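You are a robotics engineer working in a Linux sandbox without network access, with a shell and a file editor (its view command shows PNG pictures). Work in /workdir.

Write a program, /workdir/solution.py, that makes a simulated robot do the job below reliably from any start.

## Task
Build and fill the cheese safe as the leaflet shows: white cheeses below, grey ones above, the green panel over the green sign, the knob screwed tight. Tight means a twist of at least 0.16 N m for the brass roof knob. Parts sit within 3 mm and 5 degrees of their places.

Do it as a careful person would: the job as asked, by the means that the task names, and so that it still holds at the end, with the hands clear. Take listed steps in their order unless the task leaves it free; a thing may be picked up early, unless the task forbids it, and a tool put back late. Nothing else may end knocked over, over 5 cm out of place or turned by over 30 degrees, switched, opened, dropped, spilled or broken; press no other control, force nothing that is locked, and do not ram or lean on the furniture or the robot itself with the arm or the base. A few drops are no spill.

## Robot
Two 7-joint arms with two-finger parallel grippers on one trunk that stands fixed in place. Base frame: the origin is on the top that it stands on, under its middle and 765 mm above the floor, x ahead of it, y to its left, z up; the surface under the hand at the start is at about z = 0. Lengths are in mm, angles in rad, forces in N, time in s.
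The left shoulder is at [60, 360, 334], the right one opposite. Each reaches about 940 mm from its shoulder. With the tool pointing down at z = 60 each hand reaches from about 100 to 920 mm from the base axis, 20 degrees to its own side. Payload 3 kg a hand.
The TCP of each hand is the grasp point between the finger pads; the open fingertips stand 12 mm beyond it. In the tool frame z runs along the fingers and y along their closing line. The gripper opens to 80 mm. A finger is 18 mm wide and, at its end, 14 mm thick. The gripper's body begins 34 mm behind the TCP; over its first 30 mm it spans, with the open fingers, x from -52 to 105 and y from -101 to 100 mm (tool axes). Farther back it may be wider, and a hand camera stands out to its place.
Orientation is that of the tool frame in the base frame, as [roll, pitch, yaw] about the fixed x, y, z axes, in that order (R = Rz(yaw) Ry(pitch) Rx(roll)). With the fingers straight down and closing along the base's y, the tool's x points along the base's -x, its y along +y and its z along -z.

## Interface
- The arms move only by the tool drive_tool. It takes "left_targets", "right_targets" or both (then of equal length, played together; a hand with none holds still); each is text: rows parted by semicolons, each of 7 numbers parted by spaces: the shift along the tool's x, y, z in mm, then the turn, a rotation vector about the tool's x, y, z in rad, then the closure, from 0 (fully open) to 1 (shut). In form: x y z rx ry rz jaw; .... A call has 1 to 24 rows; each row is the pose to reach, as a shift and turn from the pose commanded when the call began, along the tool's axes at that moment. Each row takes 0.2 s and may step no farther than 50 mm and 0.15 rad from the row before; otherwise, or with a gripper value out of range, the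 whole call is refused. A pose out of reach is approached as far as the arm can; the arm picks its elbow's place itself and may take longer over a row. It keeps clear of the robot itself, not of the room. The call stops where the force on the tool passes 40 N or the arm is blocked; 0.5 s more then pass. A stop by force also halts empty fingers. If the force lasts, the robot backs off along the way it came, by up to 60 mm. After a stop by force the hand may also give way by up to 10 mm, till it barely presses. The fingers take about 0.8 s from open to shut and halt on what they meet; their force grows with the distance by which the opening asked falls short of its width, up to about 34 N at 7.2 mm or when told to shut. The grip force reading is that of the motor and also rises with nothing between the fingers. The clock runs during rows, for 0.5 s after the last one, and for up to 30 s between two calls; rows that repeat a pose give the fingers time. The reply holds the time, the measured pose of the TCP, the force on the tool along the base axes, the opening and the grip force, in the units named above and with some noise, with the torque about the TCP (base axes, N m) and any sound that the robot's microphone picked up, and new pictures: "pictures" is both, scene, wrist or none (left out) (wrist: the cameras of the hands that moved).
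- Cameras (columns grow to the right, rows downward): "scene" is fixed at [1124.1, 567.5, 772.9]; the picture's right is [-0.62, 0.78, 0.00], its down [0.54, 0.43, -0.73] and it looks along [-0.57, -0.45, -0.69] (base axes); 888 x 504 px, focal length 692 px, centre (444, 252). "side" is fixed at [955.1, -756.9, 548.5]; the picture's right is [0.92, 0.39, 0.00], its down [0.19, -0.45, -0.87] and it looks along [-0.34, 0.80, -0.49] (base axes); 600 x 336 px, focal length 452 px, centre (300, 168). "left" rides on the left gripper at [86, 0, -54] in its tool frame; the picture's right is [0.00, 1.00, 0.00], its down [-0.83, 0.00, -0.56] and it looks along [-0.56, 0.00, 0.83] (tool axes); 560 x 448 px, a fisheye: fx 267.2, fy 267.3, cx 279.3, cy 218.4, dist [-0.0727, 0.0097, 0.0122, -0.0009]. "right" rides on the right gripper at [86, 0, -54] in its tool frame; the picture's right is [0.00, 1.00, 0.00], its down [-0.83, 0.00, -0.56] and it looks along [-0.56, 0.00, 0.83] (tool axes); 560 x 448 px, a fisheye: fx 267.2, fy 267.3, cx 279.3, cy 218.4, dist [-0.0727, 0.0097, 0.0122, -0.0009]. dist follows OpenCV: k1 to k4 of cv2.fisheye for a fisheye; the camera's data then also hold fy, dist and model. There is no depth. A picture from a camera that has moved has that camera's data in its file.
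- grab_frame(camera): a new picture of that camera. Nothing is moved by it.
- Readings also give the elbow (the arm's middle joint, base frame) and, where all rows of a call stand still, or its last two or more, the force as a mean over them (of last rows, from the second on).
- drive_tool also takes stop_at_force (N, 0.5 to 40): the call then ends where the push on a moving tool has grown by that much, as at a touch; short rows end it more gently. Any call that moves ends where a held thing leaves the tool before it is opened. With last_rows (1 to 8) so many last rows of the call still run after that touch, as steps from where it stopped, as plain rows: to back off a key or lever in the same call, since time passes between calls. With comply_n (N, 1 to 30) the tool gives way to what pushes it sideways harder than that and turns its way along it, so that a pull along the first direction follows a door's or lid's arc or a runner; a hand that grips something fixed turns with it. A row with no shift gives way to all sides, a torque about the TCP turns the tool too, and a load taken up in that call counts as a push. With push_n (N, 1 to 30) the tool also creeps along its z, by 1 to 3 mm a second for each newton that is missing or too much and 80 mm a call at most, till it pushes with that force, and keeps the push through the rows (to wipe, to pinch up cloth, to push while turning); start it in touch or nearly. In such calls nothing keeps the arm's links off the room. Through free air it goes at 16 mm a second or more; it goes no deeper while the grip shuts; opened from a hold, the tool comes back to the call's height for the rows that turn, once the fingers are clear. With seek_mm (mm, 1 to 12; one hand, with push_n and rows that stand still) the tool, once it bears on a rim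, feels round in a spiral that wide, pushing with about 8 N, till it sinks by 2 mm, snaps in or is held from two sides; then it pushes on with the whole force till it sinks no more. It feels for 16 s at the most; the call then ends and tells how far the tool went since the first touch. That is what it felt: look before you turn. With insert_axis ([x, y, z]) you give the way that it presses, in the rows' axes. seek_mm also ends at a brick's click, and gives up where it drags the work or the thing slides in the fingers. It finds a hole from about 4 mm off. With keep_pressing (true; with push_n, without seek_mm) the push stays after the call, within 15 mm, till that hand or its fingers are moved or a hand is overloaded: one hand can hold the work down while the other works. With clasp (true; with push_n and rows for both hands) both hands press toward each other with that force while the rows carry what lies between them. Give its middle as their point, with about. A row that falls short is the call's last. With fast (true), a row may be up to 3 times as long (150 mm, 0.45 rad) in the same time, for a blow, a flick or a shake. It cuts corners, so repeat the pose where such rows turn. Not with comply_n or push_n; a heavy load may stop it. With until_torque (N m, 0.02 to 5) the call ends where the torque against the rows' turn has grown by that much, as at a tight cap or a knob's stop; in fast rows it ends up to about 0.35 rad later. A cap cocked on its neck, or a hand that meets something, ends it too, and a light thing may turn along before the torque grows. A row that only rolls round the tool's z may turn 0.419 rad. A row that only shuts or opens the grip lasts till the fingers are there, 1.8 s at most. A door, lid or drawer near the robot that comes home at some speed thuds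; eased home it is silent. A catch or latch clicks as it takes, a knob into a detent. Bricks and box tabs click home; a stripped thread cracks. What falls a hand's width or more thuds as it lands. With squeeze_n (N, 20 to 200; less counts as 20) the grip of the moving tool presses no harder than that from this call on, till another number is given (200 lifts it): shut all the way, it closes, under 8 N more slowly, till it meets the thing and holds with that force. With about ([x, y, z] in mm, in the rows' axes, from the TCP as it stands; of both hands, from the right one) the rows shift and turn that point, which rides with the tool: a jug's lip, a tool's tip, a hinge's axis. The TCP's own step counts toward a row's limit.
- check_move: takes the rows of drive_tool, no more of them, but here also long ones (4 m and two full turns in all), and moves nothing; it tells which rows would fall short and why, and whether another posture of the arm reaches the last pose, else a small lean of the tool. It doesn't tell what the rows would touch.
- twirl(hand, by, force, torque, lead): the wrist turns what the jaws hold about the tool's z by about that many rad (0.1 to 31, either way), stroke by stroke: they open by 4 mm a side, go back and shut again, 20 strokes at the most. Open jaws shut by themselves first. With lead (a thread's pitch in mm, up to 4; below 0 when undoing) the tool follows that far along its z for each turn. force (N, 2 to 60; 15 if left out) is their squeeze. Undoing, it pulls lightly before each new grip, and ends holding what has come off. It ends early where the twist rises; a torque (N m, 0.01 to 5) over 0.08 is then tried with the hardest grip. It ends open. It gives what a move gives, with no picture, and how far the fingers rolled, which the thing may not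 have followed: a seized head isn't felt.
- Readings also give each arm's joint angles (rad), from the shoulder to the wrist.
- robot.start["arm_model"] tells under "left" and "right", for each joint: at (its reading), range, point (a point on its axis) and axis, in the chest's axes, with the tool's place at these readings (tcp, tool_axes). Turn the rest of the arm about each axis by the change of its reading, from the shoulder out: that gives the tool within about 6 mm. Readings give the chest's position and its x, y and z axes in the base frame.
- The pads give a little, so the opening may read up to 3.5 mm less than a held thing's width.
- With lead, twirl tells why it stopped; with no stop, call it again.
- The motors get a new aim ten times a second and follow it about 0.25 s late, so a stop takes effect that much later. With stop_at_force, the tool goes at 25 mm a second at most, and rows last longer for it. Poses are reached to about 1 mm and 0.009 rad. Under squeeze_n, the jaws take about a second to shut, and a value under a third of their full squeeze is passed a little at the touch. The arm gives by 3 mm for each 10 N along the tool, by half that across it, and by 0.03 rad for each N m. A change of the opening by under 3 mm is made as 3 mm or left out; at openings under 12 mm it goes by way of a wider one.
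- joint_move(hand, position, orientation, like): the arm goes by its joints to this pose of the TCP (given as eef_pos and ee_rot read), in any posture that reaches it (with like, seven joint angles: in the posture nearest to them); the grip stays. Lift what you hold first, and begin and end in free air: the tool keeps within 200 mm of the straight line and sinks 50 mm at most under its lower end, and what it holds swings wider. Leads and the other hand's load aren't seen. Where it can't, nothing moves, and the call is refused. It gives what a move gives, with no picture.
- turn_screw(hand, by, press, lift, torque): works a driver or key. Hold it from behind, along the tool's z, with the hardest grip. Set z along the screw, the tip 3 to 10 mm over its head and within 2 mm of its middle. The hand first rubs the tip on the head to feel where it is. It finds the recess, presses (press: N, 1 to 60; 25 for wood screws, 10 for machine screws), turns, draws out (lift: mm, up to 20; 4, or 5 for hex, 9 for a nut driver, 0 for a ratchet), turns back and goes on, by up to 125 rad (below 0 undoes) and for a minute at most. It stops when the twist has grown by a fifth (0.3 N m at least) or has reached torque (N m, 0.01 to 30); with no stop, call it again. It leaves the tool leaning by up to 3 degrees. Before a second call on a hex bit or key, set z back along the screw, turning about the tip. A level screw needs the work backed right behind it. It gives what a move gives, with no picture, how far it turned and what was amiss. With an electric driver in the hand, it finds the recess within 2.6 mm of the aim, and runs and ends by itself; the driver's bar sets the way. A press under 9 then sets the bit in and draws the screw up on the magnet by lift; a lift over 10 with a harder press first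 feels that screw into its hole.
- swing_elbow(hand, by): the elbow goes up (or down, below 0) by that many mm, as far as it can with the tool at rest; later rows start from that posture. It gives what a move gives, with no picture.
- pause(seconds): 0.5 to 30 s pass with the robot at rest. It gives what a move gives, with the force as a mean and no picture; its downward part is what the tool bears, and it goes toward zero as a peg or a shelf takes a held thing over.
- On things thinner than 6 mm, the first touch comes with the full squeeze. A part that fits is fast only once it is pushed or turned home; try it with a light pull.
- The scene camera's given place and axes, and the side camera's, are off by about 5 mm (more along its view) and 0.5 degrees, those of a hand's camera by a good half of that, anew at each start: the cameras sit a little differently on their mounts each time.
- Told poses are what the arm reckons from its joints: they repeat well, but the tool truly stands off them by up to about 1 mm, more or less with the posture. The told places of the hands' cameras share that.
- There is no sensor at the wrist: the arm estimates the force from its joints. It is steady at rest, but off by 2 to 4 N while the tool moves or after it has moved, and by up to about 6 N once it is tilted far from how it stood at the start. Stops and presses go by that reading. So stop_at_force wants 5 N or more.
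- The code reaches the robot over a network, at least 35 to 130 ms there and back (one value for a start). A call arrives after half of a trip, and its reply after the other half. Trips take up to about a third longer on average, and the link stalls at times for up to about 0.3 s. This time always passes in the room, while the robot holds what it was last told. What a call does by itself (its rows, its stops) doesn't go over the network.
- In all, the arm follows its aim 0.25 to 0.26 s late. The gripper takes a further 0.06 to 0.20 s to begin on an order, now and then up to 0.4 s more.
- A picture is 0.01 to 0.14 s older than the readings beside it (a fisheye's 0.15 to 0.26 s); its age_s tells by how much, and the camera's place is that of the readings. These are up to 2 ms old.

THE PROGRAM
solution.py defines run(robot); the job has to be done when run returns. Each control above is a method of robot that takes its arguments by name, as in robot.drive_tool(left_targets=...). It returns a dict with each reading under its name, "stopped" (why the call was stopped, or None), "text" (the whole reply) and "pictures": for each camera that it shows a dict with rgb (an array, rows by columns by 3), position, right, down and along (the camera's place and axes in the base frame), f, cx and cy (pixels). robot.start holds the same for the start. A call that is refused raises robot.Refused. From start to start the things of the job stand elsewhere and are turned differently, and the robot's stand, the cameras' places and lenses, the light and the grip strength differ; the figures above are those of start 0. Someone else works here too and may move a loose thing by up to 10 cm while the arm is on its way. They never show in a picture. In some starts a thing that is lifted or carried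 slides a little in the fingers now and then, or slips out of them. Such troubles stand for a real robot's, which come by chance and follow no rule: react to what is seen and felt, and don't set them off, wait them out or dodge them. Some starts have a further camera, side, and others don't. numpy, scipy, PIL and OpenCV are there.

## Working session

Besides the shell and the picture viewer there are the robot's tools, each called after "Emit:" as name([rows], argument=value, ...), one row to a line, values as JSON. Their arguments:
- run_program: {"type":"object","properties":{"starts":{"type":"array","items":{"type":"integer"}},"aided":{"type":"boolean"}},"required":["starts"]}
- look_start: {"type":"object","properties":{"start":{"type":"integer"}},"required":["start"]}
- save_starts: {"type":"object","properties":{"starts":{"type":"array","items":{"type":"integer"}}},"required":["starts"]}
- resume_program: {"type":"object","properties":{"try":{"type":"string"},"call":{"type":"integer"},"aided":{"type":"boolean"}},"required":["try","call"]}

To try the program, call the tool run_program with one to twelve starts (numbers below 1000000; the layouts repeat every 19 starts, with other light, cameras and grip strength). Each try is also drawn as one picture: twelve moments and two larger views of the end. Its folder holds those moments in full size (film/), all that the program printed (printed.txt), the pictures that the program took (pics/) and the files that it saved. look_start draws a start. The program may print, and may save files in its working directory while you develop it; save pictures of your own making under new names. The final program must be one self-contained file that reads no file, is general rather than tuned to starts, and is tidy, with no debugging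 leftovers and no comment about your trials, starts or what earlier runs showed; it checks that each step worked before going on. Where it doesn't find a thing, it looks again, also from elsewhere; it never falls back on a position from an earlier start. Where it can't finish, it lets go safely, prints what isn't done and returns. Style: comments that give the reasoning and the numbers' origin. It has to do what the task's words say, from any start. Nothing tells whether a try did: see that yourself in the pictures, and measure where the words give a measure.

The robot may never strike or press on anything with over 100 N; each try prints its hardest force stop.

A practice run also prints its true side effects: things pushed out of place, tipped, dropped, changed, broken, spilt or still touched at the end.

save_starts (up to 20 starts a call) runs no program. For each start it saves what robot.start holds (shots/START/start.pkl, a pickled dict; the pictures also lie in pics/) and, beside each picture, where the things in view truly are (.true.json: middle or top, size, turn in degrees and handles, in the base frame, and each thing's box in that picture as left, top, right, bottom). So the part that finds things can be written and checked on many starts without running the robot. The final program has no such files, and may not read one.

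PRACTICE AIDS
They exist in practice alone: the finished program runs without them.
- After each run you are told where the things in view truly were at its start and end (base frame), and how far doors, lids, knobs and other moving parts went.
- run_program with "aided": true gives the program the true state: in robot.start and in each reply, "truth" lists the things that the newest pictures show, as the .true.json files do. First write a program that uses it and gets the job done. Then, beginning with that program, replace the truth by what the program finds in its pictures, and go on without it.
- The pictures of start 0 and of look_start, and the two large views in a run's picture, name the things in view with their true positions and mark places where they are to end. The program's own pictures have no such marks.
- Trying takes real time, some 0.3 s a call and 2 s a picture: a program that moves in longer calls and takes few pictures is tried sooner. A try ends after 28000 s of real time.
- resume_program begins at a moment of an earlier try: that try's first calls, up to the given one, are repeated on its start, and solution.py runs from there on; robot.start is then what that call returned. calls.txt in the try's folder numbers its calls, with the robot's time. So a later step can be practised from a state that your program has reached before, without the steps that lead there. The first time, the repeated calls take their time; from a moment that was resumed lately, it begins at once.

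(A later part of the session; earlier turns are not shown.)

```bash
cd /workdir && cat src/f_scene.py
```

```text
# ---------------------------------------------------------------- what stands where

AREA = np.array([[170.0, -520.0], [800.0, 540.0]])      # the piece of the table that the hands can serve
FLAT = leeway(5, 0.02, 1e-4, 0.05)
LOOSE = leeway(5, 3, 0.08, 0.1)
WIDE = 5, 3, 2, 1.2, 0.8        # sigmas that catch a pose some 10 px off
# Of a thing that is there, a picture confirms 55 to 95 % of the edges; elsewhere 10 to 40 %.
SEEN = 0.45
DISC = at_height(np.vstack([polygon(7, 6), polygon(14, 12)]), 0)
CHEESE_FACES = np.vstack([DISC, DISC + [0, 0, 22]])


def redness(log_rgb):
    return log_rgb[..., 0] - log_rgb[..., 2]


def greenness(log_rgb):
    return log_rgb[..., 1] - log_rgb[..., 0]


def skin_of(solids, gap):
    return np.vstack([solid.skin(gap) for solid in solids])


HAND_SKIN, FINGER_SKIN = skin_of(HAND, 8), skin_of(FINGER, 4)
BALL = unit(box(-1, 1, -1, 1, -1, 1).skin(0.3))


def gap_to(points, things):
    """The least distance from the points to the things and the table; 40 stands for far."""
    gap = min(40.0, points[:, 2].min())
    for thing in things:
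        local = carry(inv(thing.pose), points)
        low, high = thing.shape.bounds
        local = local[((local > low - max(gap, 0)) & (local < high + max(gap, 0))).all(1)]
        if len(local):
            gap = min(gap, thing.shape.distance(local).min())
    return gap


def hand_points(arm, T, opening):
    """Points on the fingers, the hand, the last link and the wrist, with the tool at T."""
    parts = [carry(T @ F, FINGER_SKIN) for F in finger_poses(opening)] + [carry(T, HAND_SKIN)]
    # The last link is 45 mm in radius with a bulge to 92 mm.
    parts += [carry(T, BALL * [92, 92, 45] - [0, 0, 150]), carry(T, BALL * 60 - [0, 0, arm.FLANGE + 25])]
    # The forearm comes to the wrist from its left. The radii include 12 mm for the elbow's swing.
    wrist, forearm, out = arm.posture(T)
    left = np.cross(out, T[:3, 2])
    for back, aside, radius in ((0, 0, 68), (0, 82, 64), (95, 80, 55), (185, 40, 65), (270, 0, 72)):
        parts.append(wrist - back * forearm + aside * left + radius * BALL)
    return np.vstack(parts)


class Scene:
    """The things on the table, as the pictures last showed them."""

    def __init__(self):
        self.base = Thing(BASE, np.eye(4))
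        self.things, self.wood = [], None

    def parts(self, *shapes):
        return [t for t in self.things if t.shape in shapes]

    def built(self):
        return [t for t in self.things if t.seat is not None]

    def loose(self):
        return [t for t in self.parts(*KIT) if t.seat is None]

    def missing(self):
        return [shape for shape, count in KIT.items() if len(self.parts(shape)) < count]

    # ------------------------------------------------------------ following known things

    def put_base(self, pose):
        self.base.pose = pose
        for part in self.built():
            part.pose = pose @ part.seat

    def refine_safe(self, views, slack, sigmas=(3, 2, 1.2, 0.8)):
        """Fit the base together with all that is built on it; returns the share confirmed."""
        self.put_base(shift(*self.base.pose[:2, 3]) @ turn(z=yaw_of(self.base.pose)))
        views = best_views(views, self.base, self.things) if len(views) > 4 else views
        fit(views, {self.base: slack}, self.things, sigmas, riders=self.built())
        shares = np.array([support(views, t, self.things) for t in [self.base] + self.built()])
        return shares[:, 0] @ shares[:, 1] / (shares[:, 1].sum() + 3)

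    def refine(self, views, thing, slack, sigmas=(3, 2, 1.2, 0.8)):
        """Fit one thing; returns the share of its edges that the pictures then confirm."""
        things = [t for t in self.things if t is not thing] + [thing]
        views = best_views(views, thing, things)
        if thing.shape is CHEESE:
            slack = slack * [1, 1, 1, 1, 1, 1e-3]       # its spin does not show
        if views:
            fit(views, {thing: slack}, things, sigmas)
        return support(views, thing, things)[0] if views else 0.0

    def shows(self, view, *things):
        """Whether enough of these things is in view to tell anything."""
        return sum(support([view], thing, self.things)[1] for thing in things) > 10

    def trial(self, view, thing, pose, slack):
        """The share and the pose that a fit from this pose would give; the thing stays as it is."""
        kept, thing.pose = thing.pose, pose
        result = self.refine([view], thing, slack, WIDE), thing.pose
        thing.pose = kept
        return result

    def level(self, thing):
        """Set a thing flat on the table or a tray if its fit is that near to it."""
        up = thing.pose[2, :3]
        axis = np.eye(3)[np.argmax(np.abs(up))] * np.sign(up[np.argmax(np.abs(up))])
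        flat = nudged(thing.pose, np.r_[0, 0, 0, np.cross(thing.pose[:3, :3] @ axis, UP)], thing.pivot)
        heights = carry(flat, thing.shape.skin)[:, 2]
        floor = min((0, TRAY_TOP), key=lambda z: abs(z - heights.min()))
        thing.flat = np.abs(thing.skin[:, 2] - heights).max() < 2.0 and abs(floor - heights.min()) < 2.2
        if thing.flat:
            thing.pose = shift(z=floor - heights.min()) @ flat

    def forget_moved(self, views):
        """Fit all that is in view anew, and forget what is no longer in its place."""
        for thing in self.loose() + self.parts(RACK, TRAY):
            if support(views, thing, self.things)[1] > 10:
                share, upright = self.refine(views, thing, FLAT, WIDE), thing.pose
                # It counts as leaning only if that fits clearly better.
                leaning = self.refine(views, thing, LOOSE, WIDE) - 0.05 * thing.flat if thing.shape in KIT else 0
                thing.pose = upright if share > leaning else thing.pose
                if max(share, leaning) < SEEN:
                    log('   gone:', thing.name, show(thing.pose))  #D
                    self.things.remove(thing)
                self.level(thing)

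    # ------------------------------------------------------------ finding things

    def find_base(self, views):
        """The base is sought with all that is built on it."""
        known, old = self.base in self.things, self.base.pose
        if known and self.refine_safe(views, FLAT, WIDE) > SEEN:
            return
        self.things += [] if known else [self.base]
        rated = []
        for score, pose in Chart(views, *AREA).candidates(BASE, np.eye(4), 0, 6):
            self.put_base(min((pose @ T for T in BASE.twins), key=lambda T: apart(T, old)[1]))
            rated.append((self.refine_safe(views, FLAT), score, self.base.pose))
        share, score, pose = max(rated, key=lambda c: c[0] + c[1])
        # Till the mounts are known the views disagree by a pixel or two. The chart does not
        # mind that: it scores the base with 0.3 or more, and other places with half of that.
        found = share > SEEN or share + score > 0.6
        self.put_base(pose if found else old)
        if not found:
            raise Trouble("the base was not found")

    def face_sign(self, views):
        """Turn the base's model so that its -y side is the one with the green sign."""
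        patch = np.array([[x, -85.6, BASE_TOP] for x in np.linspace(-30, 30, 9)])
        front, back = (greenness(colour(views, self.base, patch * [1, s, 1], self.things)) for s in (1, -1))
        if not abs(front - back) > 0.15:
            raise Trouble("the green sign was not found")
        if back > front:
            self.put_base(self.base.pose @ turn(z=np.pi))

    def find_leaflet(self, views):
        """The leaflet is paler than the table: seek the pose with the most of that along its rim."""
        rim = [(y, 0, 0, 1) for y in np.linspace(-190, 190, 14)]
        rim += [(212 * s, z, -s, 0) for s in (-1, 1) for z in np.linspace(20, 280, 10)]
        rim = np.array(rim)
        tints = [cv2.GaussianBlur(redness(np.log(v.rgb.clip(4))), (0, 0), 2) for v in views]

        def contrast(poses, inset):
            spots = [carry(LEAFLET_LEAN, np.c_[0 * rim[:, 0], rim[:, :2] + s * inset * rim[:, 2:]]) for s in (1, -1)]
            points = np.array([carry(T, np.vstack(spots)) for T in poses])
            total = 0.0
            for view, tint in zip(views, tints):
                uv, seen = view.project(points)
                within, beyond = np.split(view.sample(tint, uv), 2, axis=1)
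                seen = np.logical_and(*np.split(seen & (uv[..., 1] < view.centre[1] + 60), 2, axis=1))
                total = total + (seen * (beyond - within).clip(-0.5, 0.5)).sum(1)
            return total

        # It stands between the robot and the base.
        best = np.array([self.base.pose[0, 3] - 190, 20.0, 0.0])
        for reach, count, inset in (((150, 180, 0.5), 13, 18), ((25, 30, 0.1), 9, 7)):
            grid = np.array(list(itertools.product(*(np.linspace(b - r, b + r, count) for b, r in zip(best, reach)))))
            best = grid[np.argmax(contrast([shift(x, y) @ turn(z=a) for x, y, a in grid], inset))]
        leaflet = Thing(LEAFLET, shift(*best[:2]) @ turn(z=best[2]))
        if self.refine(views, leaflet, leeway(6, 0.02, 1e-4, 0.03)) < 0.27:
            raise Trouble("the leaflet was not found")
        self.things.append(leaflet)

    def find_parts(self, views, margin, step):
        """Seek what is missing: first in the holders and in the seat that was to be filled,
        then all over; large things first, since they hide and mimic small ones."""
        chart = Chart(views, AREA[0] - margin, AREA[1] + margin, self.parts(LEAFLET))
        if not self.parts(RACK):
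            self.find(chart, RACK, 1, floors=(0,), slack=FLAT)
        places = [(step.shape, self.base.pose @ step.seat)] if self.parts(*KIT) else []
        for rack, x in itertools.product(self.parts(RACK), HOLDER_PLACES):
            places.append((POST, rack.pose @ shift(x, POST_ROW, TRAY_TOP)))
            places.append((PANEL, rack.pose @ shift(x, PANEL_ROW, TRAY_TOP) @ turn(z=np.pi / 2)))
        self.find_at(views, places)
        for shape in self.missing():
            self.find(chart, shape, KIT[shape] - len(self.parts(shape)))
            if shape in self.missing() and shape.fallen is not None:
                self.find(chart, shape, KIT[shape] - len(self.parts(shape)), shape.fallen)
        if not self.parts(TRAY):
            self.find(chart, TRAY, 1, floors=(0,), slack=FLAT)

    def find(self, chart, shape, count, rest=np.eye(4), floors=(0, TRAY_TOP), slack=LOOSE):
        """Add the things of this shape that the chart shows best; there may be fewer than count."""
        known = self.parts(shape)
        poses = [c for floor in floors for c in chart.candidates(shape, rest, floor, count + len(known) + 4)]
        fresh = [c for c in poses if all(np.linalg.norm(carry(c[1], shape.pivot) - t.pivot) > 15 for t in known)]
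        rated = []
        for score, pose in sorted(fresh, key=lambda c: -c[0])[:2 * count + 6]:
            thing = Thing(shape, pose)
            share = self.refine(chart.views, thing, slack)
            # Seen from above, a tray's rim confirms up to 55 % of a panel or a post.
            if share > (0.6 if shape in (POST, PANEL) else SEEN) and self.plausible(chart.views, thing):
                rated.append((share + score, thing))
        for _, thing in sorted(rated, key=lambda c: -c[0]):
            if len(self.parts(shape)) < len(known) + count and not self.overlaps(thing):
                self.level(thing)
                self.things.append(thing)
                log('   found', thing.name, show(thing.pose), '%.2f' % _)  #D

    def find_at(self, views, places):
        """Try these (shape, pose); all at once, since they hide one another."""
        guesses = [Thing(shape, pose) for shape, pose in places if shape in self.missing()]
        guesses = [thing for thing in guesses if not self.overlaps(thing)]
        self.things += guesses
        shares = [self.refine(views, thing, leeway(3, 0.02, 0.02, 0.05)) for thing in guesses]
        for share, thing in sorted(zip(shares, guesses), key=lambda c: c[0]):
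            if share < 0.55 or len(self.parts(thing.shape)) > KIT[thing.shape] or not self.plausible(views, thing):
                self.things.remove(thing)
            self.level(thing)
        if guesses: log('   tried', np.round(shares, 2))  #D

    def plausible(self, views, thing):
        """Round wooden things have a cheese's outline, but a cheese has next to no colour."""
        if thing.shape is not CHEESE:
            return True
        return redness(colour(views, thing, CHEESE_FACES, self.things + [thing])) < redness(self.wood) - 0.15

    def overlaps(self, thing):
        """Whether a thing would share its room with a known one."""
        if thing.shape not in KIT:
            return gap_to(thing.skin + 4 * UP, self.parts(RACK, TRAY, BASE)) < -2.5
        return gap_to(thing.skin + 4 * UP, self.parts(*KIT, BASE, LEAFLET)) < -2.5 or any(
            np.linalg.norm(t.pivot - thing.pivot) < 15 for t in self.parts(thing.shape))

    def sort_colours(self, views):
        """Of four cheeses the two brighter ones are white; of four panels the greenest is green."""
        rails = np.array([[x, y, z] for x in np.linspace(-55, 55, 9) for y, z in ((-3, 87), (3, 87), (0, 94))])
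        kinds = ((CHEESE, ["grey cheese"] * 2 + ["white cheese"] * 2, CHEESE_FACES, np.mean),
                 (PANEL, ["plain panel"] * 3 + ["green panel"], rails, greenness))
        for shape, names, spots, measure in kinds:
            new = [t for t in self.parts(shape) if t.name not in names]
            for thing in self.parts(shape):
                if thing not in new:
                    names.remove(thing.name)
            if len(new) == len(names):
                new.sort(key=lambda t: measure(colour(views, t, spots, self.things)))
                for thing, name in zip(new, names):
                    thing.name = name

    def free_places(self, part, rest):
        """Level places where a part could lie in the pose rest, the roomiest first."""
        def cells(points):
            return np.round((points[..., :2] - AREA[0] + 150) / 4).astype(np.int32)

        def draw(outlines):
            """The distance in mm from these outlines, on a map of 4 mm cells."""
            chart = np.ones(cells(AREA[1] + 150)[::-1], np.uint8)
            for points in outlines:
                cv2.fillConvexPoly(chart, cv2.convexHull(cells(points)), 0)
            return 4 * cv2.distanceTransform(chart, cv2.DIST_L2, 3).T

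        trays = self.parts(RACK, TRAY)
        others = [t for t in self.things if t is not part and t not in trays]
        holders = [carry(t.pose, solid.corners) for t in trays for solid in t.shape.solids[1:]]
        room = draw([t.skin for t in others] + holders)
        # Low things are taken with the hand's body beside them, which needs much more room.
        low_room = draw([t.skin for t in others if t.skin[:, 2].max() < 90])
        mat = draw([carry(t.pose, at_height(rectangle(305, 245), 0)) for t in trays]) == 0
        # Between the robot's foot and the things that stand on it, the table is sure to be there.
        table = draw([np.vstack([t.skin for t in trays + [self.base]] + [np.zeros(3)])]) == 0
        table &= draw([t.skin for t in trays]) > 8
        spots = np.mgrid[AREA[0, 0]:AREA[1, 0]:16, AREA[0, 1]:AREA[1, 1]:16].reshape(2, -1).T
        away = np.linalg.norm(spots - part.pivot[:2], axis=1)
        places = []
        for yaw in np.arange(12) * np.pi / 6:
            outline = np.unique(carry(turn(z=yaw) @ rest, part.shape.skin)[:, :2].round(-1), axis=0)
            under = tuple(cells(spots[:, None] + outline).T)
            worth = np.minimum(room[under].min(0), 35) + 0.4 * np.minimum(low_room[under].min(0), 120) - 0.02 * away
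            for floor, level in ((0, table), (TRAY_TOP, mat)):
                usable = np.nonzero(level[under].all(0) & (room[under].min(0) > 16))[0]
                places += [(worth[k], shift(*spots[k], floor) @ turn(z=yaw) @ rest) for k in usable]
        return [pose for _, pose in sorted(places, key=lambda place: -place[0])]
```

```bash
cd /workdir && cat src/e_arm.py
```

```text
# ---------------------------------------------------------------- the arms

class Trouble(Exception):
    """A step went otherwise than planned."""


class Arm:
    """One arm: its readings, the pose last commanded, and the ways to move it."""

    # From the arm model: the upper arm, the forearm and the angle of its crank, the way from
    # the wrist across to the last link, and from there down to the TCP.
    UPPER, LOWER, CRANK, WRIST, FLANGE = 326.6, 392.8, 0.21, 88.0, 207.0

    def __init__(self, robot, name):
        self.robot, self.name = robot, name
        start = robot.start
        model = start["arm_model"][name]
        self.shoulder = start["chest position"] + np.array(model["point"][1]) @ np.array(start["chest axes"])
        self.side = np.sign(self.shoulder[1])
        self.roll_range = np.array(model["range"][6]) * np.sign(np.dot(model["axis"][6], model["tool_axes"][2]))
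        self.held, self.in_hand, self.width, self.origin = None, None, 0.0, None
        self.home = [float(angle) for angle in model["at"]]
        self.note(start)
        self.aim, self.jaw = self.pose, max(0.0, 1 - self.opening / 80)
        self.mount = inv(self.pose) @ camera_pose(start["pictures"][name])

    def note(self, reply):
        self.pose = shift(*reply[self.name + "_eef_pos"])
        self.pose[:3, :3] = Rotation.from_euler("xyz", reply[self.name + "_ee_rot"]).as_matrix()
        self.opening = reply[self.name + "_opening"]
        self.force = np.array(reply[self.name + "_wrist_force"], float)  #D
        self.reply = reply
        if self.held:
            self.held.pose = self.pose @ self.in_hand

    def inward(self, T):
        """The level way from T toward the shoulder."""
        return unit((self.shoulder - T[:3, 3]) * [1, 1, 0])

    def posture(self, T):
        """The wrist, the forearm's way, and the way from wrist to last link, with the elbow up."""
        axis = T[:3, 2]
        flange = T[:3, 3] - self.FLANGE * axis
        forearm = (flange - self.shoulder) * [1, 1, 0]
        for _ in range(3):
            out = unit(forearm - axis * (forearm @ axis))
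            wrist = flange - self.WRIST * out
            far, line = np.linalg.norm(wrist - self.shoulder), unit(wrist - self.shoulder)
            bend = np.arccos(min(1, (far ** 2 + self.LOWER ** 2 - self.UPPER ** 2) / (2 * far * self.LOWER)))
            bend += self.CRANK
            forearm = np.cos(bend) * line + np.sin(bend) * unit(line * line[2] - UP)
        return wrist, forearm, out

    def roll(self, T):
        """The last joint's angle about the tool's z; it is 0 with the camera on the wrist's side."""
        back, middle = -self.posture(T)[2], self.roll_range.mean()
        return middle + wrap(np.arctan2(np.cross(back, T[:3, 0]) @ T[:3, 2], back @ T[:3, 0]) - middle)

    def wrist_strain(self, T):
        """With the tool in line with the forearm the wrist may flip over. The forearm's twist
        ends at 2.86 rad; 0.3 rad of that are kept spare."""
        _, forearm, out = self.posture(T)
        twist = np.arccos(np.clip(unit(np.cross(UP, forearm)) @ np.cross(out, T[:3, 2]), -1, 1))
        return max((0.35 - forearm @ out) / 0.17, (twist - 1.1) / 1.45)

    def strain(self, T):
        """0 for an easy pose; 1 where the arm is stretched or folded, or its wrist at an end."""
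        far = np.linalg.norm(self.posture(T)[0] - self.shoulder)
        spare = np.ptp(self.roll_range) / 2 - abs(self.roll(T) - self.roll_range.mean())
        spare -= 0.12 + 0.2 * tilt_of(T @ turn(x=np.pi))
        return max(0.0, (far - 640) / 68, (300 - far) / 70, 1 - spare / 0.4, self.wrist_strain(T))

    def legs(self, A, B):
        """Poses from A to B that turn the way round which the last joint allows.
        On the way the fingers do not lean outward, where they would line up with the forearm."""
        first, last = self.roll(A), self.roll(B)
        far, angle = apart(A, B)
        count = 1 if far < 100 and angle < 0.3 else int(max(abs(last - first), angle) / 1.2) + 1
        count = max(count, 2) if A[:3, 2] @ B[:3, 2] < np.cos(0.4) else count
        poses = [A]
        for share in np.arange(1, count) / count:
            T = shift(*((1 - share) * A[:3, 3] + share * B[:3, 3]))
            axis, inward = (1 - share) * A[:3, 2] + share * B[:3, 2], self.inward(T)
            T[:3, 2] = axis = unit(axis - inward * min(0, axis @ inward))
            back = -self.posture(T)[2]
            T[:3, 0], T[:3, 1] = back, np.cross(axis, back)
            poses.append(T @ turn(z=(1 - share) * first + share * last))
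        return poses + [B]

    def line(self, A, B, step=45.0, swing=0.13):
        """Poses on the way from A to B, at most step mm and swing rad apart."""
        poses, legs = [], self.legs(A, B)
        for P, Q in zip(legs, legs[1:]):
            far, angle = apart(P, Q)
            count = int(max(far / step, angle / swing)) + 1
            poses += [between(P, Q, (k + 1) / count) for k in range(count)]
        return poses

    def drive(self, poses, **options):
        """One call. Returns why it stopped, or None."""
        back = inv(self.aim)
        rows = [np.r_[(back @ T)[:3, 3], rotvec(back @ T), self.jaw] for T in poses]
        text = "; ".join(" ".join("%.4f" % value for value in row) for row in rows)
        reply = self.robot.drive_tool(**{self.name + "_targets": text}, **options)
        self.note(reply)
        far, angle = apart(self.pose, poses[-1])
        if reply["stopped"]: log('      stop:', reply["stopped"][:150], 'short', delta(poses[-1], self.pose), 'F', self.force, 'T', reply[self.name + '_wrist_torque'], reply.get('sound', ''))  #D
        # After a stop, or at the end of its reach, the robot's aim is where the tool is.
        short = "out of reach" in reply["text"]
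        self.aim = self.pose if reply["stopped"] or short else poses[-1]
        if self.has_lost():
            raise Trouble("the %s slipped out of the fingers" % self.held.name)
        if short and (far > 3 or angle > 0.03):
            raise Trouble("the %s arm is at the end of its reach" % self.name)
        return reply["stopped"]

    def take(self, part, hold):
        """The pads have centred the part between them and squared it to their faces."""
        off = inv(part.pose @ hold) @ self.pose
        self.held, self.width, self.origin = part, self.opening, part.pose
        self.carry_at(self.pose @ inv(hold @ shift(off[0, 3], 0, off[2, 3]) @ turn(y=rotvec(off)[1])))

    def carry_at(self, pose):
        self.held.pose, self.in_hand = pose, inv(self.pose) @ pose
        self.held.hold = inv(self.in_hand)

    def release(self, spare):
        self.grip(self.width + spare)
        self.held.hold = self.held = None

    def has_lost(self):
        return self.held is not None and self.jaw == 1 and self.opening < self.width - 3

    def follow(self, poses, look=False, **options):
        """Any number of poses, in calls that each turn by less than half a turn."""
        for k in range(0, len(poses), 22):
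            if look and k + 22 >= len(poses):
                options["pictures"] = "wrist"
            stopped = self.drive(poses[k:k + 22], **options)
            if stopped:
                return stopped
        return None

    def move(self, *goals, step=45.0, look=False):
        """Through free air; each goal is repeated, so that no corner is cut.

        With look, it returns the view from the last one. The arm follows 0.25 s late and the
        picture is as much older again, so two more rows stand still.
        """
        poses, way = [], apart(self.aim, goals[-1])[0]
        for A, B in zip((self.aim,) + goals, goals):
            poses += self.line(A, B, step) + [B]
        stopped = self.follow(poses + [goals[-1]] * 2 * look, look)
        far, angle = apart(self.pose, goals[-1])
        # Rows count from the robot's own aim, which after a stop is known only to about 0.01 rad:
        # 1 % of every way after it. In free air the reading tells where that aim is.
        self.aim = between(self.aim, self.pose, 0.6)
        if stopped or far > 5 + 0.015 * way or angle > 0.05:
            raise Trouble("the %s arm did not arrive (%s)" % (self.name, stopped or "something holds it back"))
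        return self.view() if look else None

    def swing(self):
        """The angle by which the elbow has strayed from its highest place."""
        line = unit(self.posture(self.pose)[0] - self.shoulder)
        elbow = self.reply[self.name + "_elbow"] - self.shoulder
        return np.arccos(np.clip(unit(np.cross(line, elbow)) @ unit(np.cross(line, UP)), -1, 1))

    def raise_elbow(self):
        """Clearances are reckoned with the elbow up, but a leaning tool draws it aside."""
        log('      joints', np.round(self.reply[self.name + '_joint angles'], 1), self.pose[:3, 3].round(), 'swing %.2f' % self.swing())  #D
        if self.swing() > 0.25:
            was = self.swing(), self.reply['clock'], self.pose  #D
            self.note(self.robot.swing_elbow(hand=self.name, by=300))
            log('      elbow %.2f -> %.2f in %.1f s' % (was[0], self.swing(), self.reply['clock'] - was[1]), delta(was[2], self.pose), 'aim', delta(self.aim, self.pose), self.reply['stopped'], np.round(self.reply[self.name + '_joint angles'], 1))  #D

    def is_flipped(self):
        """Whether the shoulder or the wrist has flipped over, so that posture() no longer holds."""
        joints = self.reply[self.name + "_joint angles"]
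        return abs(joints[2]) > 1.6 or abs(joints[4]) > 2.7 or joints[5] < 0.05

    def unflip(self, goal):
        """Go there by the joints, into the posture of the start."""
        angles = Rotation.from_matrix(goal[:3, :3]).as_euler("xyz")
        log('      unflip from', show(self.pose), np.round(self.reply[self.name + '_joint angles'], 1))  #D
        self.note(self.robot.joint_move(hand=self.name, position=goal[:3, 3].tolist(),
                                        orientation=angles.tolist(), like=self.home))
        log('      unflip to', show(self.pose), np.round(self.reply[self.name + '_joint angles'], 1), self.reply['stopped'], self.reply['clock'])  #D
        self.aim = self.pose

    def feel(self, goal, force, step=5.0):
        """Go slowly toward the goal; True if a touch ended it."""
        return bool(self.follow(self.line(self.aim, goal, step), stop_at_force=force))

    def grip(self, opening, **options):
        self.jaw = float(np.clip(1 - opening / 80, 0, 1))
        return self.drive([self.aim], **options)

    def settle(self, goal, tip, within, away):
        """Bring the point tip (tool axes) to where the goal puts it, sideways within so many mm.

        The joints stick: a step under 1 mm does nothing. So the tool backs off by away and creeps
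        in again, each time aiming beside the goal by what it missed the time before.
        """
        bias = np.zeros(3)
        for _ in range(5):
            creep = [shift(*bias + away * share) @ goal for share in (1, 0.6, 0.3, 0.15, 0, 0)]
            if self.follow(self.line(self.aim, creep[0], 20) + creep, stop_at_force=8):
                raise Trouble("the %s hand met something" % self.name)
            miss = carry(goal, tip) - carry(self.pose, tip)
            if np.hypot(*miss[:2]) < within:
                break
            bias += 0.7 * miss

    def twirl(self, by, torque):
        """Screw with the knob's pitch of 1 mm. Returns the angle rolled and whether the twist was reached."""
        reply = self.robot.twirl(hand=self.name, by=by, force=20, torque=torque, lead=np.sign(by))
        self.note(reply)
        self.aim, self.jaw = self.pose, 1 - self.opening / 80
        log('  twirl', reply["fingers rolled"], reply["stopped"], self.pose[:3, 3], self.force, self.opening)  #D
        return abs(reply["fingers rolled"]), "torque" in (reply["stopped"] or "")

    def look(self):
        self.drive([self.aim] * 2, pictures="wrist")
        return self.view()

    def view(self):
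        view = View(self.reply["pictures"][self.name], self.name, self.pose @ self.mount)
        view.blockers = [(HAND[:2], self.pose)] + [(FINGER, self.pose @ T) for T in finger_poses(self.opening)]
        return view


def camera_pose(picture):
    T = shift(*picture["position"])
    T[:3, :3] = Rotation.from_matrix(np.array([picture[k] for k in ("right", "down", "along")]).T).as_matrix()
    return T
```

```bash
cd /workdir && sed -n 1,290p src/g_job.py
```

```text
# ---------------------------------------------------------------- the job

class Step:
    """One part's place. seat: in the base's axes; entry: how far above it the part first
    meets its guide; play: how far beside the middle it still goes in."""

    def __init__(self, name, seat, entry, play):
        self.name, self.seat, self.entry, self.play, self.done = name, seat, entry, play, False
        self.shape = next(shape for shape in KIT if name.endswith(shape.name))


def leaflet_steps():
    """The leaflet's pictures 2 to 10; its first one is the base, which lies ready."""
    dish, shelf = BASE_TOP - RECESS_DEPTH, BASE_TOP - SLOT_DEPTH
    roof = BASE_TOP + PANEL_HEIGHT - LIP_DEPTH
    rings = (-RING_PLACE, RING_PLACE)
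    steps = [Step("dish", shift(z=dish), RECESS_DEPTH, 0.6)]
    steps += [Step("white cheese", shift(x, 0, dish + DISH_PLATE), 4, 2.0) for x in rings]
    steps += [Step("shelf", shift(z=shelf), SLOT_DEPTH, 0.5)]
    steps += [Step("grey cheese", shift(x, 0, shelf + SHELF_PLATE), 4, 2.0) for x in rings]
    steps += [Step("post", shift(x, y, BASE_TOP - SOCKET_DEPTH), SOCKET_DEPTH, 0.3)
              for x, y in rectangle(2 * POST_PLACE, 2 * POST_PLACE)]
    steps += [Step("plain panel" if k < 4 else "green panel", turn(z=k * np.pi / 2) @ shift(0, -POST_PLACE, BASE_TOP),
                   PANEL_HEIGHT, 0.5) for k in (1, 2, 3, 4)]
    steps += [Step("roof", shift(z=roof), LIP_DEPTH, 0.9)]
    return steps + [Step("knob", shift(z=roof + BLOCK_TOP), STUD_TOP - BLOCK_TOP, 0.6)]


class Grasp:
    """A way to take a part: the tool's pose in the part's axes, and the opening to come with."""

    def __init__(self, arm, part, hold, width, opening):
        self.arm, self.part, self.hold, self.width, self.opening = arm, part, hold, width, opening

    def pose(self, above=0.0):
        """The tool's pose, or that so far back on the way in, which runs along the pads."""
        T = self.part.pose @ self.hold
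        return shift(*above * unit(UP - T[:3, 1] * T[2, 1])) @ T


class Job:
    def __init__(self, robot):
        self.robot, self.scene, self.steps = robot, Scene(), leaflet_steps()
        self.left, self.right = Arm(robot, "left"), Arm(robot, "right")
        self.arms = self.left, self.right
        self.surveys, self.unsure = 0, True
        self.chances = 0                    # tries left to set the held part in as it is held
        self.trying, self.failed = [], []   # poses of the hand: being tried, and tried in vain

    # ------------------------------------------------------------ getting about

    def other(self, arm):
        return self.right if arm is self.left else self.left

    def room(self, arm, T, opening):
        """The gap between the hand at T, with what it holds, and everything else."""
        things = [t for t in self.scene.things if t is not arm.held]
        points = hand_points(arm, T, opening)
        if arm.held:
            points = np.vstack([points, carry(T @ arm.in_hand, arm.held.shape.skin)])
        return gap_to(points, things + [Thing(ARM, self.other(arm).pose)])

    def travel(self, arm, goal, look=False):
        """Up, across and down, no higher than is needed to pass everything by 14 mm."""
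        start, opening = arm.aim, max(arm.opening, 80 * (1 - arm.jaw))
        ends = min(self.room(arm, start, opening), self.room(arm, goal, opening))

        def raised(T, height):
            T = shift(z=max(0, height - T[2, 3])) @ T
            # High up the arm reaches less far, and near the shoulder it folds up sooner.
            shifted = (shift(*arm.inward(T) * d) @ T for d in sorted(range(-120, 81, 20), key=abs))
            return min(shifted, key=lambda P: max(arm.strain(P), 0.9))

        def free(A, B, gap):
            return all(self.room(arm, T, opening) > gap for T in arm.line(A, B, 15, 0.1))

        def easy(A, B):
            strains = [arm.wrist_strain(T) for T in [A] + arm.line(A, B)]
            return max(strains) < max(0.5, strains[0], strains[-1]) + 0.01

        for height in np.arange(min(start[2, 3], goal[2, 3]), 420, 15):
            A, B = (raised(T, height) if T[2, 3] < height else T for T in (start, goal))
            if easy(A, B) and free(A, B, 14) and free(start, A, min(ends, 3) - 1) and free(B, goal, min(ends, 3) - 1):
                stops = [T for T in (A, B) if T is not start and T is not goal]
                pace = 32 if arm.held else 45
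                if B is not goal:
                    arm.move(*stops, step=pace)
                    arm.raise_elbow()
                    return arm.move(goal, step=pace, look=look)
                arm.move(*stops, goal, step=pace)
                arm.raise_elbow()
                return arm.look() if look else None
        raise Trouble("there is no free way for the %s hand" % arm.name)

    def park(self, arm, wide=False):
        """Over its own side of the table, or wide of it; from there it need not come back."""
        far, near = (shift(x, arm.side * y, z) @ hand_down() for x, y, z in ((300, 680, 330), (440, 390, 290)))
        rests = [far] if wide else [near, far]
        if min(apart(arm.aim, rest)[0] for rest in rests) > 5:
            self.travel(arm, rests[0])

    def straighten(self, arm):
        """A move by the joints may sink by 50 mm and swings the hand about, so it is made high
        over the arm's own side, or as near to there as the flipped arm still gets."""
        if arm.is_flipped():
            high = shift(480, arm.side * 400, 380) @ hand_down()
            with contextlib.suppress(Trouble):
                arm.move(shift(z=max(0, 320 - arm.aim[2, 3])) @ arm.aim, high, step=25)
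            arm.unflip(high)

    def settle(self, arm, goal, tip, within):
        """The arm creeps in from above and from the side that has the most room. All joints have
        to move for that, so the side is one between the ways toward and round the shoulder."""
        sides = [carry(turn(z=k * np.pi / 4), 5.7 * arm.inward(goal)) for k in (1, 3, 5, 7)]
        ways = [5.6 * UP + share * side for share in (1, 0.3) for side in sides]
        arm.settle(goal, tip, within, max(ways, key=lambda way: min(3, self.room(arm, shift(*way) @ goal, arm.opening))))

    def begin(self, arm, T):
        """The other hand makes way for work at T."""
        self.trying = [(arm, T)]
        self.park(self.other(arm), wide=arm.side * T[1, 3] < -120)

    def back_off(self, arm):
        """After a trouble: empty fingers let go of whatever they caught, and the hand rises."""
        if arm.has_lost():
            self.scene.things.remove(arm.held)
            arm.held = None
        if not arm.held and arm.jaw == 1:
            arm.grip(arm.opening + 10)
        if arm.pose[2, 3] < 240 and not arm.is_flipped():
            arm.feel(shift(z=50) @ arm.aim, 15, step=10)
        self.straighten(arm)

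    # ------------------------------------------------------------ finding the kit

    def look_from(self, arm, eye, yaw, pitch):
        """The view, in a list, with the camera at eye; an empty list if that is out of reach."""
        T = hand_down(yaw, pitch)
        T = shift(*(np.array(eye, float) - T[:3, :3] @ arm.mount[:3, 3])) @ T
        if arm.strain(T) >= 1:
            return []
        view = self.travel(arm, T, look=True)
        view.blockers.append((ARM.solids, self.other(arm).pose))
        return [view]

    def overview(self):
        """Steep pictures of the whole table, from well above the leaflet's top edge.
        Each time they are taken from other places."""
        dx, dy, dyaw = ((0, 0, 0), (60, 50, 0.5), (-30, -60, -0.5))[self.surveys % 3]
        self.surveys += 1
        views = []
        for arm, eyes in ((self.right, ((560, -20, 380, 0), (400, -60, 400, 0), (430, -280, 350, 0), (600, -280, 350, 0))),
                          (self.left, ((600, 340, 370, 0), (380, 380, 380, 0), (500, 170, 370, 1.5)))):
            if not arm.held:
                self.park(self.other(arm))
                arm.jaw = 0.0
                for x, y, z, yaw in eyes:
                    views += self.look_from(arm, (x + dx, y + dy, z), yaw + dyaw, 0.35)
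        return views

    def calibrate(self, views):
        """Each hand looks at the base from three sides; only the true mounts make these agree."""
        base, close = self.scene.base, []
        for arm in self.arms:
            self.park(self.other(arm))
            for yaw in -arm.side * np.array([0, 0.5, 1]) * np.pi:
                close += self.look_from(arm, base.pivot + turn(z=yaw)[:3, :3] @ [-110, 0, 200], yaw, 0)
        views += close
        errors = {arm.name: np.eye(4) for arm in self.arms}
        fit(views, {base: FLAT}, self.scene.things, (6, 4, 3, 2, 1.2, 0.8), mounts=errors)
        log('   calib', [round(support([v], base, self.scene.things)[0], 2) for v in close])  #D
        if min(support([view], base, self.scene.things)[0] for view in close) < SEEN:
            raise Trouble("the views of the base do not agree")
        for arm in self.arms:
            arm.mount = arm.mount @ errors[arm.name]

    def survey(self):
        """Look over the table and bring the scene up to date."""
        scene, margin = self.scene, 80 * (self.surveys > 0)
        views = self.overview()
        scene.find_base(views)
        if not scene.parts(LEAFLET):
            scene.find_leaflet(views)
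        if scene.wood is None:
            self.calibrate(views)
            scene.refine(views, *scene.parts(LEAFLET), FLAT)
            scene.face_sign(views)
            scene.wood = colour(views, scene.base, np.vstack([DISC + [x, 0, BASE_TOP] for x in (-75, 75)]), scene.things)
        scene.forget_moved(views)
        scene.find_parts(views, margin, next(step for step in self.steps if not step.done))
        scene.sort_colours(views)

    def take_stock(self):
        for arm in self.arms:
            self.back_off(arm)
        if self.left.held or self.right.held:
            # The free hand sees only its own side well; the rest waits till both are free.
            self.scene.find_base(self.overview())
            return
        for _ in range(3):
            self.survey()
            if not self.scene.missing():
                break
        self.unsure = False

    # ------------------------------------------------------------ choosing a grasp

    def effort(self, arm, poses, opening, ignored, least=1.5):
        """What speaks against these poses of the hand, or infinity."""
        strain = max(arm.strain(T) for T in poses)
        if strain >= 1:
            return np.inf
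        gap, things = 40, [t for t in self.scene.things if t not in ignored]
        for T in poses:
            gap = min(gap, gap_to(hand_points(arm, T, opening), things))
            if gap < least:
                return np.inf
        failures = sum(who is arm and np.all(np.less(apart(T, poses[0]), (15, 0.3))) for who, T in self.failed)
        return 8 * strain ** 2 + 0.12 * max(0, 7 - gap) ** 2 + 8 * failures

    def set_downs(self, arm, step, part, hold, width, least=1.5):
        """The seats, among those that look alike, where this hold suits: (effort, seat)."""
        options = [(np.inf, step.seat)]
        for twin in part.shape.twins:
            T = self.scene.base.pose @ step.seat @ twin @ hold
            # The knob can be screwed only along the tool's own axis; a close fit needs a steep look.
            if tilt_of(T @ turn(x=np.pi)) < rad(3.6 if part.shape is KNOB else 40 if step.play < 1 else 66):
                poses = [shift(z=z) @ T for z in (0, 15, step.entry + 30)]
                options.append((self.effort(arm, poses, width + 10, [part], least), step.seat @ twin))
        return options

    def plan(self, parts, step=None, without=()):
        """The easiest grasp of any of these parts that also suits the step's place, or None.
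        The things in without are taken to be gone."""
        ways = []
        for part, arm in itertools.product(parts, self.arms):
            for (kind, (hold, width, cost)), twin in itertools.product(enumerate(part.shape.grasps), part.shape.twins):
                for spare, extra in ((16, 0), (9, 4)):
                    grasp = Grasp(arm, part, twin @ hold, width, width + spare)
                    T = grasp.pose()
                    if T[2, 2] < -0.4 and arm.strain(T) < 1:
                        ease = cost + extra + 6 * tilt_of(T @ turn(x=np.pi)) + 0.4 * abs(arm.roll(T) - 0.6 * arm.side)
                        ways.append((ease + 4 * (arm.side * (part.pivot[1] - self.scene.base.pivot[1]) < 0), kind, grasp))
        best, least, ends = None, np.inf, {}
        for ease, kind, grasp in sorted(ways, key=lambda way: way[0]):
            arm, part = grasp.arm, grasp.part
            if step and ease < least:
                if (arm, kind) not in ends:
                    ends[arm, kind] = min(c for c, _ in self.set_downs(arm, step, part, grasp.hold, grasp.width))
                ease += ends[arm, kind]
            if ease < least:
                ease += self.effort(arm, [grasp.pose(z) for z in (0, 15, 35, 60, 90)], grasp.opening, [part, *without])
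            if ease < least:
                best, least = grasp, ease
        if best and not without: log('plan', best.part.name, step and 'for seat', best.arm.name, show(best.part.pose), 'hand', show(best.pose() @ inv(hand_down()))[-22:], 'open', best.opening, 'cost %.1f' % least)  #D
        return best

    def plan_room(self, parts):
        """No part can be taken so as to suit its place. The grasp to move one of them
        into the open instead, or else what is in its way, the steadiest thing first."""
        def topples(thing):
            size = thing.shape.bounds[1] - thing.shape.bounds[0]
            return size[2] / size[:2].min()

        grasp = self.plan(parts)
        near = [t for t in self.scene.loose() if t not in parts
                and min(np.linalg.norm((t.pivot - p.pivot)[:2]) for p in parts) < 150]
        groups = [group for count in (1, 2, 3) for group in itertools.combinations(near, count)]
        for group in sorted(groups, key=lambda group: sum(3 + topples(t) for t in group)):
            if not grasp and self.plan(parts, without=group):
                grasp = self.plan(sorted(group, key=topples)[:1]) or self.plan(group)
        return grasp

    # ------------------------------------------------------------ taking a part

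    def sight(self, part, views, slack, before=0.0):
        """Fit the part. Someone may have moved it, or a neighbour, since the look before,
        so the newest view has to bear them out by itself. Returns the share confirmed."""
        scene, view = self.scene, views[-1]
        old = part.pose  #D
        scene.refine(views, part, slack, WIDE)
        share = scene.trial(view, part, part.pose, leeway(1, 0.02, 1e-4, 0.02))[0]
        log('  look %.2f' % share, delta(old, part.pose))  #D
        if share < max(SEEN, 0.7 * before) and scene.shows(view, part):
            raise Trouble("the %s is not where it was" % part.name)
        for thing in scene.loose():
            if thing is not part and not thing.doubted and np.linalg.norm(thing.pivot - part.pivot) < 260:
                if support([view], thing, scene.things)[1] > 30 and scene.trial(view, thing, thing.pose, FLAT)[0] < 0.35:
                    thing.doubted = True
                    raise Trouble("a %s nearby is not where it was" % thing.name)
```

```bash
cd /workdir && sed -n 290,560p src/g_job.py
```

```text
                    raise Trouble("a %s nearby is not where it was" % thing.name)
        return share

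    def pick(self, grasp):
        arm, part = grasp.arm, grasp.part
        self.begin(arm, grasp.pose())
        arm.jaw = 1 - grasp.opening / 80
        # The lower look is taken with the fingertips 12 mm over the part's top.
        low = part.skin[:, 2].max() - grasp.pose()[2, 3] + 24
        views = [self.travel(arm, grasp.pose(low + 55), look=True)]
        share = self.sight(part, views, FLAT if part.flat else leeway(3, 0.02, 0.02, 0.05))
        views.append(arm.move(grasp.pose(low), step=25, look=True))
        self.sight(part, views, FLAT if part.flat else LOOSE, share)
        self.settle(arm, grasp.pose(low - 4), np.zeros(3), 0.6)
        way = grasp.pose()[:3, 3] - grasp.pose(low - 4)[:3, 3]
        if arm.feel(shift(*way) @ arm.aim, 7, step=10):
            raise Trouble("the fingers met something beside the %s" % part.name)
        view = arm.look()
        share, pose = self.scene.trial(view, part, part.pose, leeway(2, 0.02, 0.02, 0.05))
        log('  between %.2f' % share, delta(part.pose, pose))  #D
        if self.scene.shows(view, part) and (share < 0.35 or apart(pose @ grasp.hold, grasp.pose())[0] > 3.5):
            raise Trouble("the %s is not between the fingers" % part.name)
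        # Cheese is held with the softest grip there is.
        arm.grip(0, squeeze_n=20 if part.shape is CHEESE else 200)
        log('  grip', arm.opening, arm.reply[arm.name + '_finger_force'], arm.force)  #D
        if not grasp.width - 4 < arm.opening < grasp.width + 2:
            raise Trouble("the fingers did not close on the %s" % part.name)
        arm.take(part, grasp.hold)
        self.see_held(arm, arm.move(shift(*unit(-way) * 25) @ arm.aim, step=6, look=True))

    # ------------------------------------------------------------ setting it in

    def see_held(self, arm, view):
        """Fit the held part. One picture tells its height and its swing between the pads worse
        than the grasp did: a slide counts only if it is over 1.3 mm or 1.2 degrees and fits better."""
        part, scene, was = arm.held, self.scene, arm.held.pose
        if not scene.shows(view, part):
            return
        fits = [scene.trial(view, part, was, np.array([0.7, 1, 0.05, 0.004, 0.002, 0.004]))]
        for drop in range(0, 30 if part.shape is POST else 20, 5):
            share, pose = scene.trial(view, part, shift(z=-drop) @ was, np.array([1, 1, 2, 0.004, 0.006, 0.004]))
            if (was - pose)[2] @ np.r_[part.shape.pivot, 1] > 1.3:
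                fits.append((share - 0.03, pose))
        for swing in (-0.15, -0.06, 0.06, 0.15):
            share, pose = scene.trial(view, part, arm.pose @ turn(y=swing) @ arm.in_hand, np.array([2, 1, 3, 0.01, 0.05, 0.01]))
            if apart(was, pose)[1] > rad(1.2):
                fits.append((share - 0.1, pose))
        share, pose = max(fits, key=lambda f: f[0])
        log('  held %.2f' % fits[0][0], delta(inv(arm.pose) @ was @ part.hold, inv(arm.pose) @ pose @ part.hold), 'SLID %.2f' % share if pose is not fits[0][1] else '')  #D
        if share < 0.4:
            raise Trouble("the %s is not in the hand as it was" % part.name)
        arm.carry_at(pose)

    def see_safe(self, view):
        scene, old = self.scene, self.scene.base.pose
        if scene.shows(view, scene.base, *scene.built()):
            share = scene.refine_safe([view], leeway(3, 0.3, 0.002, 0.02))
            log('  safe %.2f' % share, delta(old, scene.base.pose))  #D
            if share < SEEN:
                scene.put_base(old)
                raise Trouble("the safe is not where it was")

    def height(self, arm, goal):
        """How far the held part is above the pose goal."""
        return arm.held.pivot[2] - carry(goal, arm.held.shape.pivot)[2]

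    def lower(self, arm, goal, entry):
        """Lower the held part till it bears on something. Stops act 0.25 s late, so it creeps
        where it may touch. Cheese dents from 7 N on and is let go just short of its place."""
        legs = [(0.3, 2)] if arm.held.shape is CHEESE else [(entry - 3, 1), (3, 4), (-4, 1)]
        for height, pace in legs:
            way = self.height(arm, goal) - height
            if way > 0 and (arm.feel(shift(z=-way) @ arm.aim, 7, pace) or self.height(arm, goal) > height + 2):
                break
            if height > 50:
                # A panel that has one corner on a post swings in the fingers with next to no force.
                before = arm.in_hand
                self.see_held(arm, arm.look())
                if apart(before, arm.in_hand)[1] > rad(1.2):
                    break
        log('  down: h %.1f' % self.height(arm, goal), arm.force)  #D

    def let_go(self, arm):
        """Open and rise; returns the view of what was left there."""
        if arm.held.shape is PANEL:
            # On its edge a panel tips over from 3.6 degrees on. Fingers that open by only 3 mm
            # a side catch it at 2.3 degrees; they wait till it has stopped rocking.
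            arm.release(6.5)
            arm.follow([arm.aim] * 8 + arm.line(arm.aim, shift(z=21) @ arm.aim, 3))
            return arm.move(shift(z=24) @ arm.aim, step=12, look=True)
        arm.release(12)
        return arm.move(shift(z=8) @ arm.aim, shift(z=45) @ arm.aim, step=15, look=True)

    def place(self, arm, step):
        part, scene = arm.held, self.scene
        hold = inv(arm.in_hand)
        effort, seat = min(self.set_downs(arm, step, part, hold, arm.width, least=-1),
                           key=lambda o: o[0] + 0.3 * abs(arm.roll(scene.base.pose @ o[1] @ hold) - arm.roll(arm.aim)))
        if effort == np.inf:
            self.chances = 0
            raise Trouble("the %s cannot be set in as it is held" % part.name)

        def over(height):
            return shift(z=step.entry + height) @ scene.base.pose @ seat @ inv(arm.in_hand)

        def see(view):
            self.see_held(arm, view)
            self.see_safe(view)

        def is_in():
            # The knob goes half way down the stud before its thread begins.
            limit = 9 if part.shape is KNOB else min(2.5, step.entry - 2)
            return self.height(arm, scene.base.pose @ seat) < limit

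        self.begin(arm, over(-step.entry))
        # Cheese passes the tab beside its ring; the roof would hide the safe and looks from aside.
        first = over(36 if part.shape is CHEESE else 20) @ shift(x=-35 * (part.shape is ROOF))
        see(self.travel(arm, first, look=True))
        if step.play < 1 and part.shape is not ROOF:
            see(arm.move(over(3), step=10, look=True))
        # What bears on a rim is looked at again, and then tried a little to each side.
        for x, y in ((0, 0), (0, 0), (0.9, 0), (-0.9, 0), (0, 0.8), (0, -0.8)):
            self.settle(arm, over(2.5) @ shift(x, y), carry(arm.in_hand @ inv(seat) @ step.seat, np.zeros(3)), step.play / 2.5)
            log('  settled', delta(scene.base.pose @ seat, part.pose))  #D
            self.lower(arm, scene.base.pose @ seat, step.entry)
            if not is_in():
                see(arm.look())
            if is_in():
                break
            arm.move(shift(z=step.entry + 3 - self.height(arm, scene.base.pose @ seat)) @ arm.aim, step=5)
        else:
            raise Trouble("the %s does not go in" % part.name)
        if part.shape is KNOB:
            self.tighten(arm)
        view = self.let_go(arm)
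        part.pose, part.flat = scene.base.pose @ seat, False
        self.confirm(view, step, part, seat)

    def tighten(self, arm):
        """The thread is six turns long. A twist that rises within the first two means that the
        knob is cocked. The twist reads up to 0.08 N m off, hence 0.25 for the 0.16 asked."""
        rolled = 0.0
        for _ in range(8):
            angle, stopped = arm.twirl(15, 0.25)
            rolled += angle
            if stopped and rolled > 4 * np.pi:
                return
            if stopped:
                arm.twirl(-rolled - 3, 0.25)
                rolled = 0.0
            if rolled > 20 * np.pi:
                break
        self.let_go(arm)
        raise Trouble("the knob does not come tight")

    def confirm(self, view, step, part, seat):
        """The part is in if the picture fits no other pose clearly better than its seat.
        The knob has already shown by its twist that it is."""
        scene = self.scene
        self.see_safe(view)
        seated = scene.trial(view, part, scene.base.pose @ seat, leeway(0.6, 0.4, 0.01, 0.2 if part.shape is KNOB else 0.01))[0]
        free, part.pose = scene.trial(view, part, scene.base.pose @ seat, LOOSE)
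        log('  check %.2f free %.2f' % (seated, free), delta(scene.base.pose @ seat, part.pose))  #D
        if seated < max(SEEN, free - 0.15) and part.shape is not KNOB:
            raise Trouble("the %s does not sit in its place" % part.name)
        part.seat, part.pose, step.done = seat, scene.base.pose @ seat, True

    def spare_place(self, arm):
        """A pose in which the held part can rest out of the way, upright if the hold allows it;
        else the one it had."""
        part, hold = arm.held, inv(arm.in_hand)
        rest = min(part.shape.twins, key=lambda T: ((T @ hold)[2, 2].round(2), apart(T, np.eye(4))[1]))
        if (rest @ hold)[2, 2] > -0.4:
            rest = min((part.shape.fallen @ T for T in part.shape.twins), key=lambda T: (T @ hold)[2, 2])
        for goal in self.scene.free_places(part, rest):
            poses = [shift(z=z) @ goal @ hold for z in (0, 20, 60)]
            if self.effort(arm, poses, arm.width + 12, [part]) < 3:
                return goal
        return arm.origin

    def set_aside(self, arm):
        part, goal = arm.held, self.spare_place(arm)
        log('  aside', part.name, show(goal))  #D
        self.begin(arm, goal @ inv(arm.in_hand))
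        self.see_held(arm, self.travel(arm, shift(z=20) @ goal @ inv(arm.in_hand), look=True))
        arm.move(shift(z=6) @ goal @ inv(arm.in_hand), step=6)
        self.lower(arm, goal, 3)
        if self.height(arm, goal) > 3:
            raise Trouble("the %s met something on the free spot" % part.name)
        part.flat = True
        view = self.let_go(arm)
        part.pose = goal
        self.sight(part, [view], FLAT)

    # ------------------------------------------------------------ the steps

    def advance(self, step):
        """One go at a step, from wherever the last one ended."""
        scene = self.scene
        arm = next((arm for arm in self.arms if arm.held), None)
        if not arm:
            for arm in self.arms:
                self.straighten(arm)
            parts = [t for t in scene.loose() if t.name == step.name]
            if not parts:
                raise Trouble("no %s is in sight" % step.name)
            for part in parts:
                # A part that a doubtful picture disowned may sit in its place after all.
                if part.shape is not KNOB and part.shape.distance(carry(inv(scene.base.pose @ step.seat), part.skin)).max() < 2:
                    part.seat, step.done = step.seat, True
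                    return
            grasp = self.plan(parts, step)
            self.chances = 2 if grasp else 0
            grasp = grasp or self.plan_room(parts)
            if not grasp:
                raise Trouble("no %s can be reached" % step.name)
            arm = grasp.arm
            self.pick(grasp)
        if self.chances:
            self.chances -= 1
            self.place(arm, step)
        else:
            self.set_aside(arm)

    def do(self, step):
        """After any trouble the hands back off and the table is looked over anew."""
        for _ in range(10):
            try:
                if self.unsure:
                    self.take_stock()
                self.advance(step)
            except (Trouble, self.robot.Refused) as trouble:
                print("%s: %s; looking again." % (step.name, trouble))
                self.failed += self.trying
                self.trying, self.unsure = [], True
            if step.done:
                break
        return step.done

    def finish(self):
        """Whatever is still held is put down, and the hands go clear."""
        for arm, action in itertools.product(self.arms, (self.back_off, self.put_down, self.park)):
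            try:
                action(arm)
            except (Trouble, self.robot.Refused) as trouble:
                print("While clearing up: %s." % trouble)

    def put_down(self, arm):
        """On a free spot, or else back where it was taken: there is surely something under it."""
        try:
            if arm.held:
                self.set_aside(arm)
        finally:
            if arm.held:
                self.travel(arm, shift(z=30) @ arm.origin @ inv(arm.in_hand))
                arm.feel(shift(z=-35) @ arm.aim, 7, step=2)
                self.let_go(arm)


def run(robot):
    job = Job(robot)
    for step in job.steps:
        if not job.do(step):
            break
    job.finish()
    undone = [step.name for step in job.steps if not step.done]
    print("Not done: %s." % ", ".join(undone) if undone else "The cheese safe is built and filled, and its knob is tight.")
```

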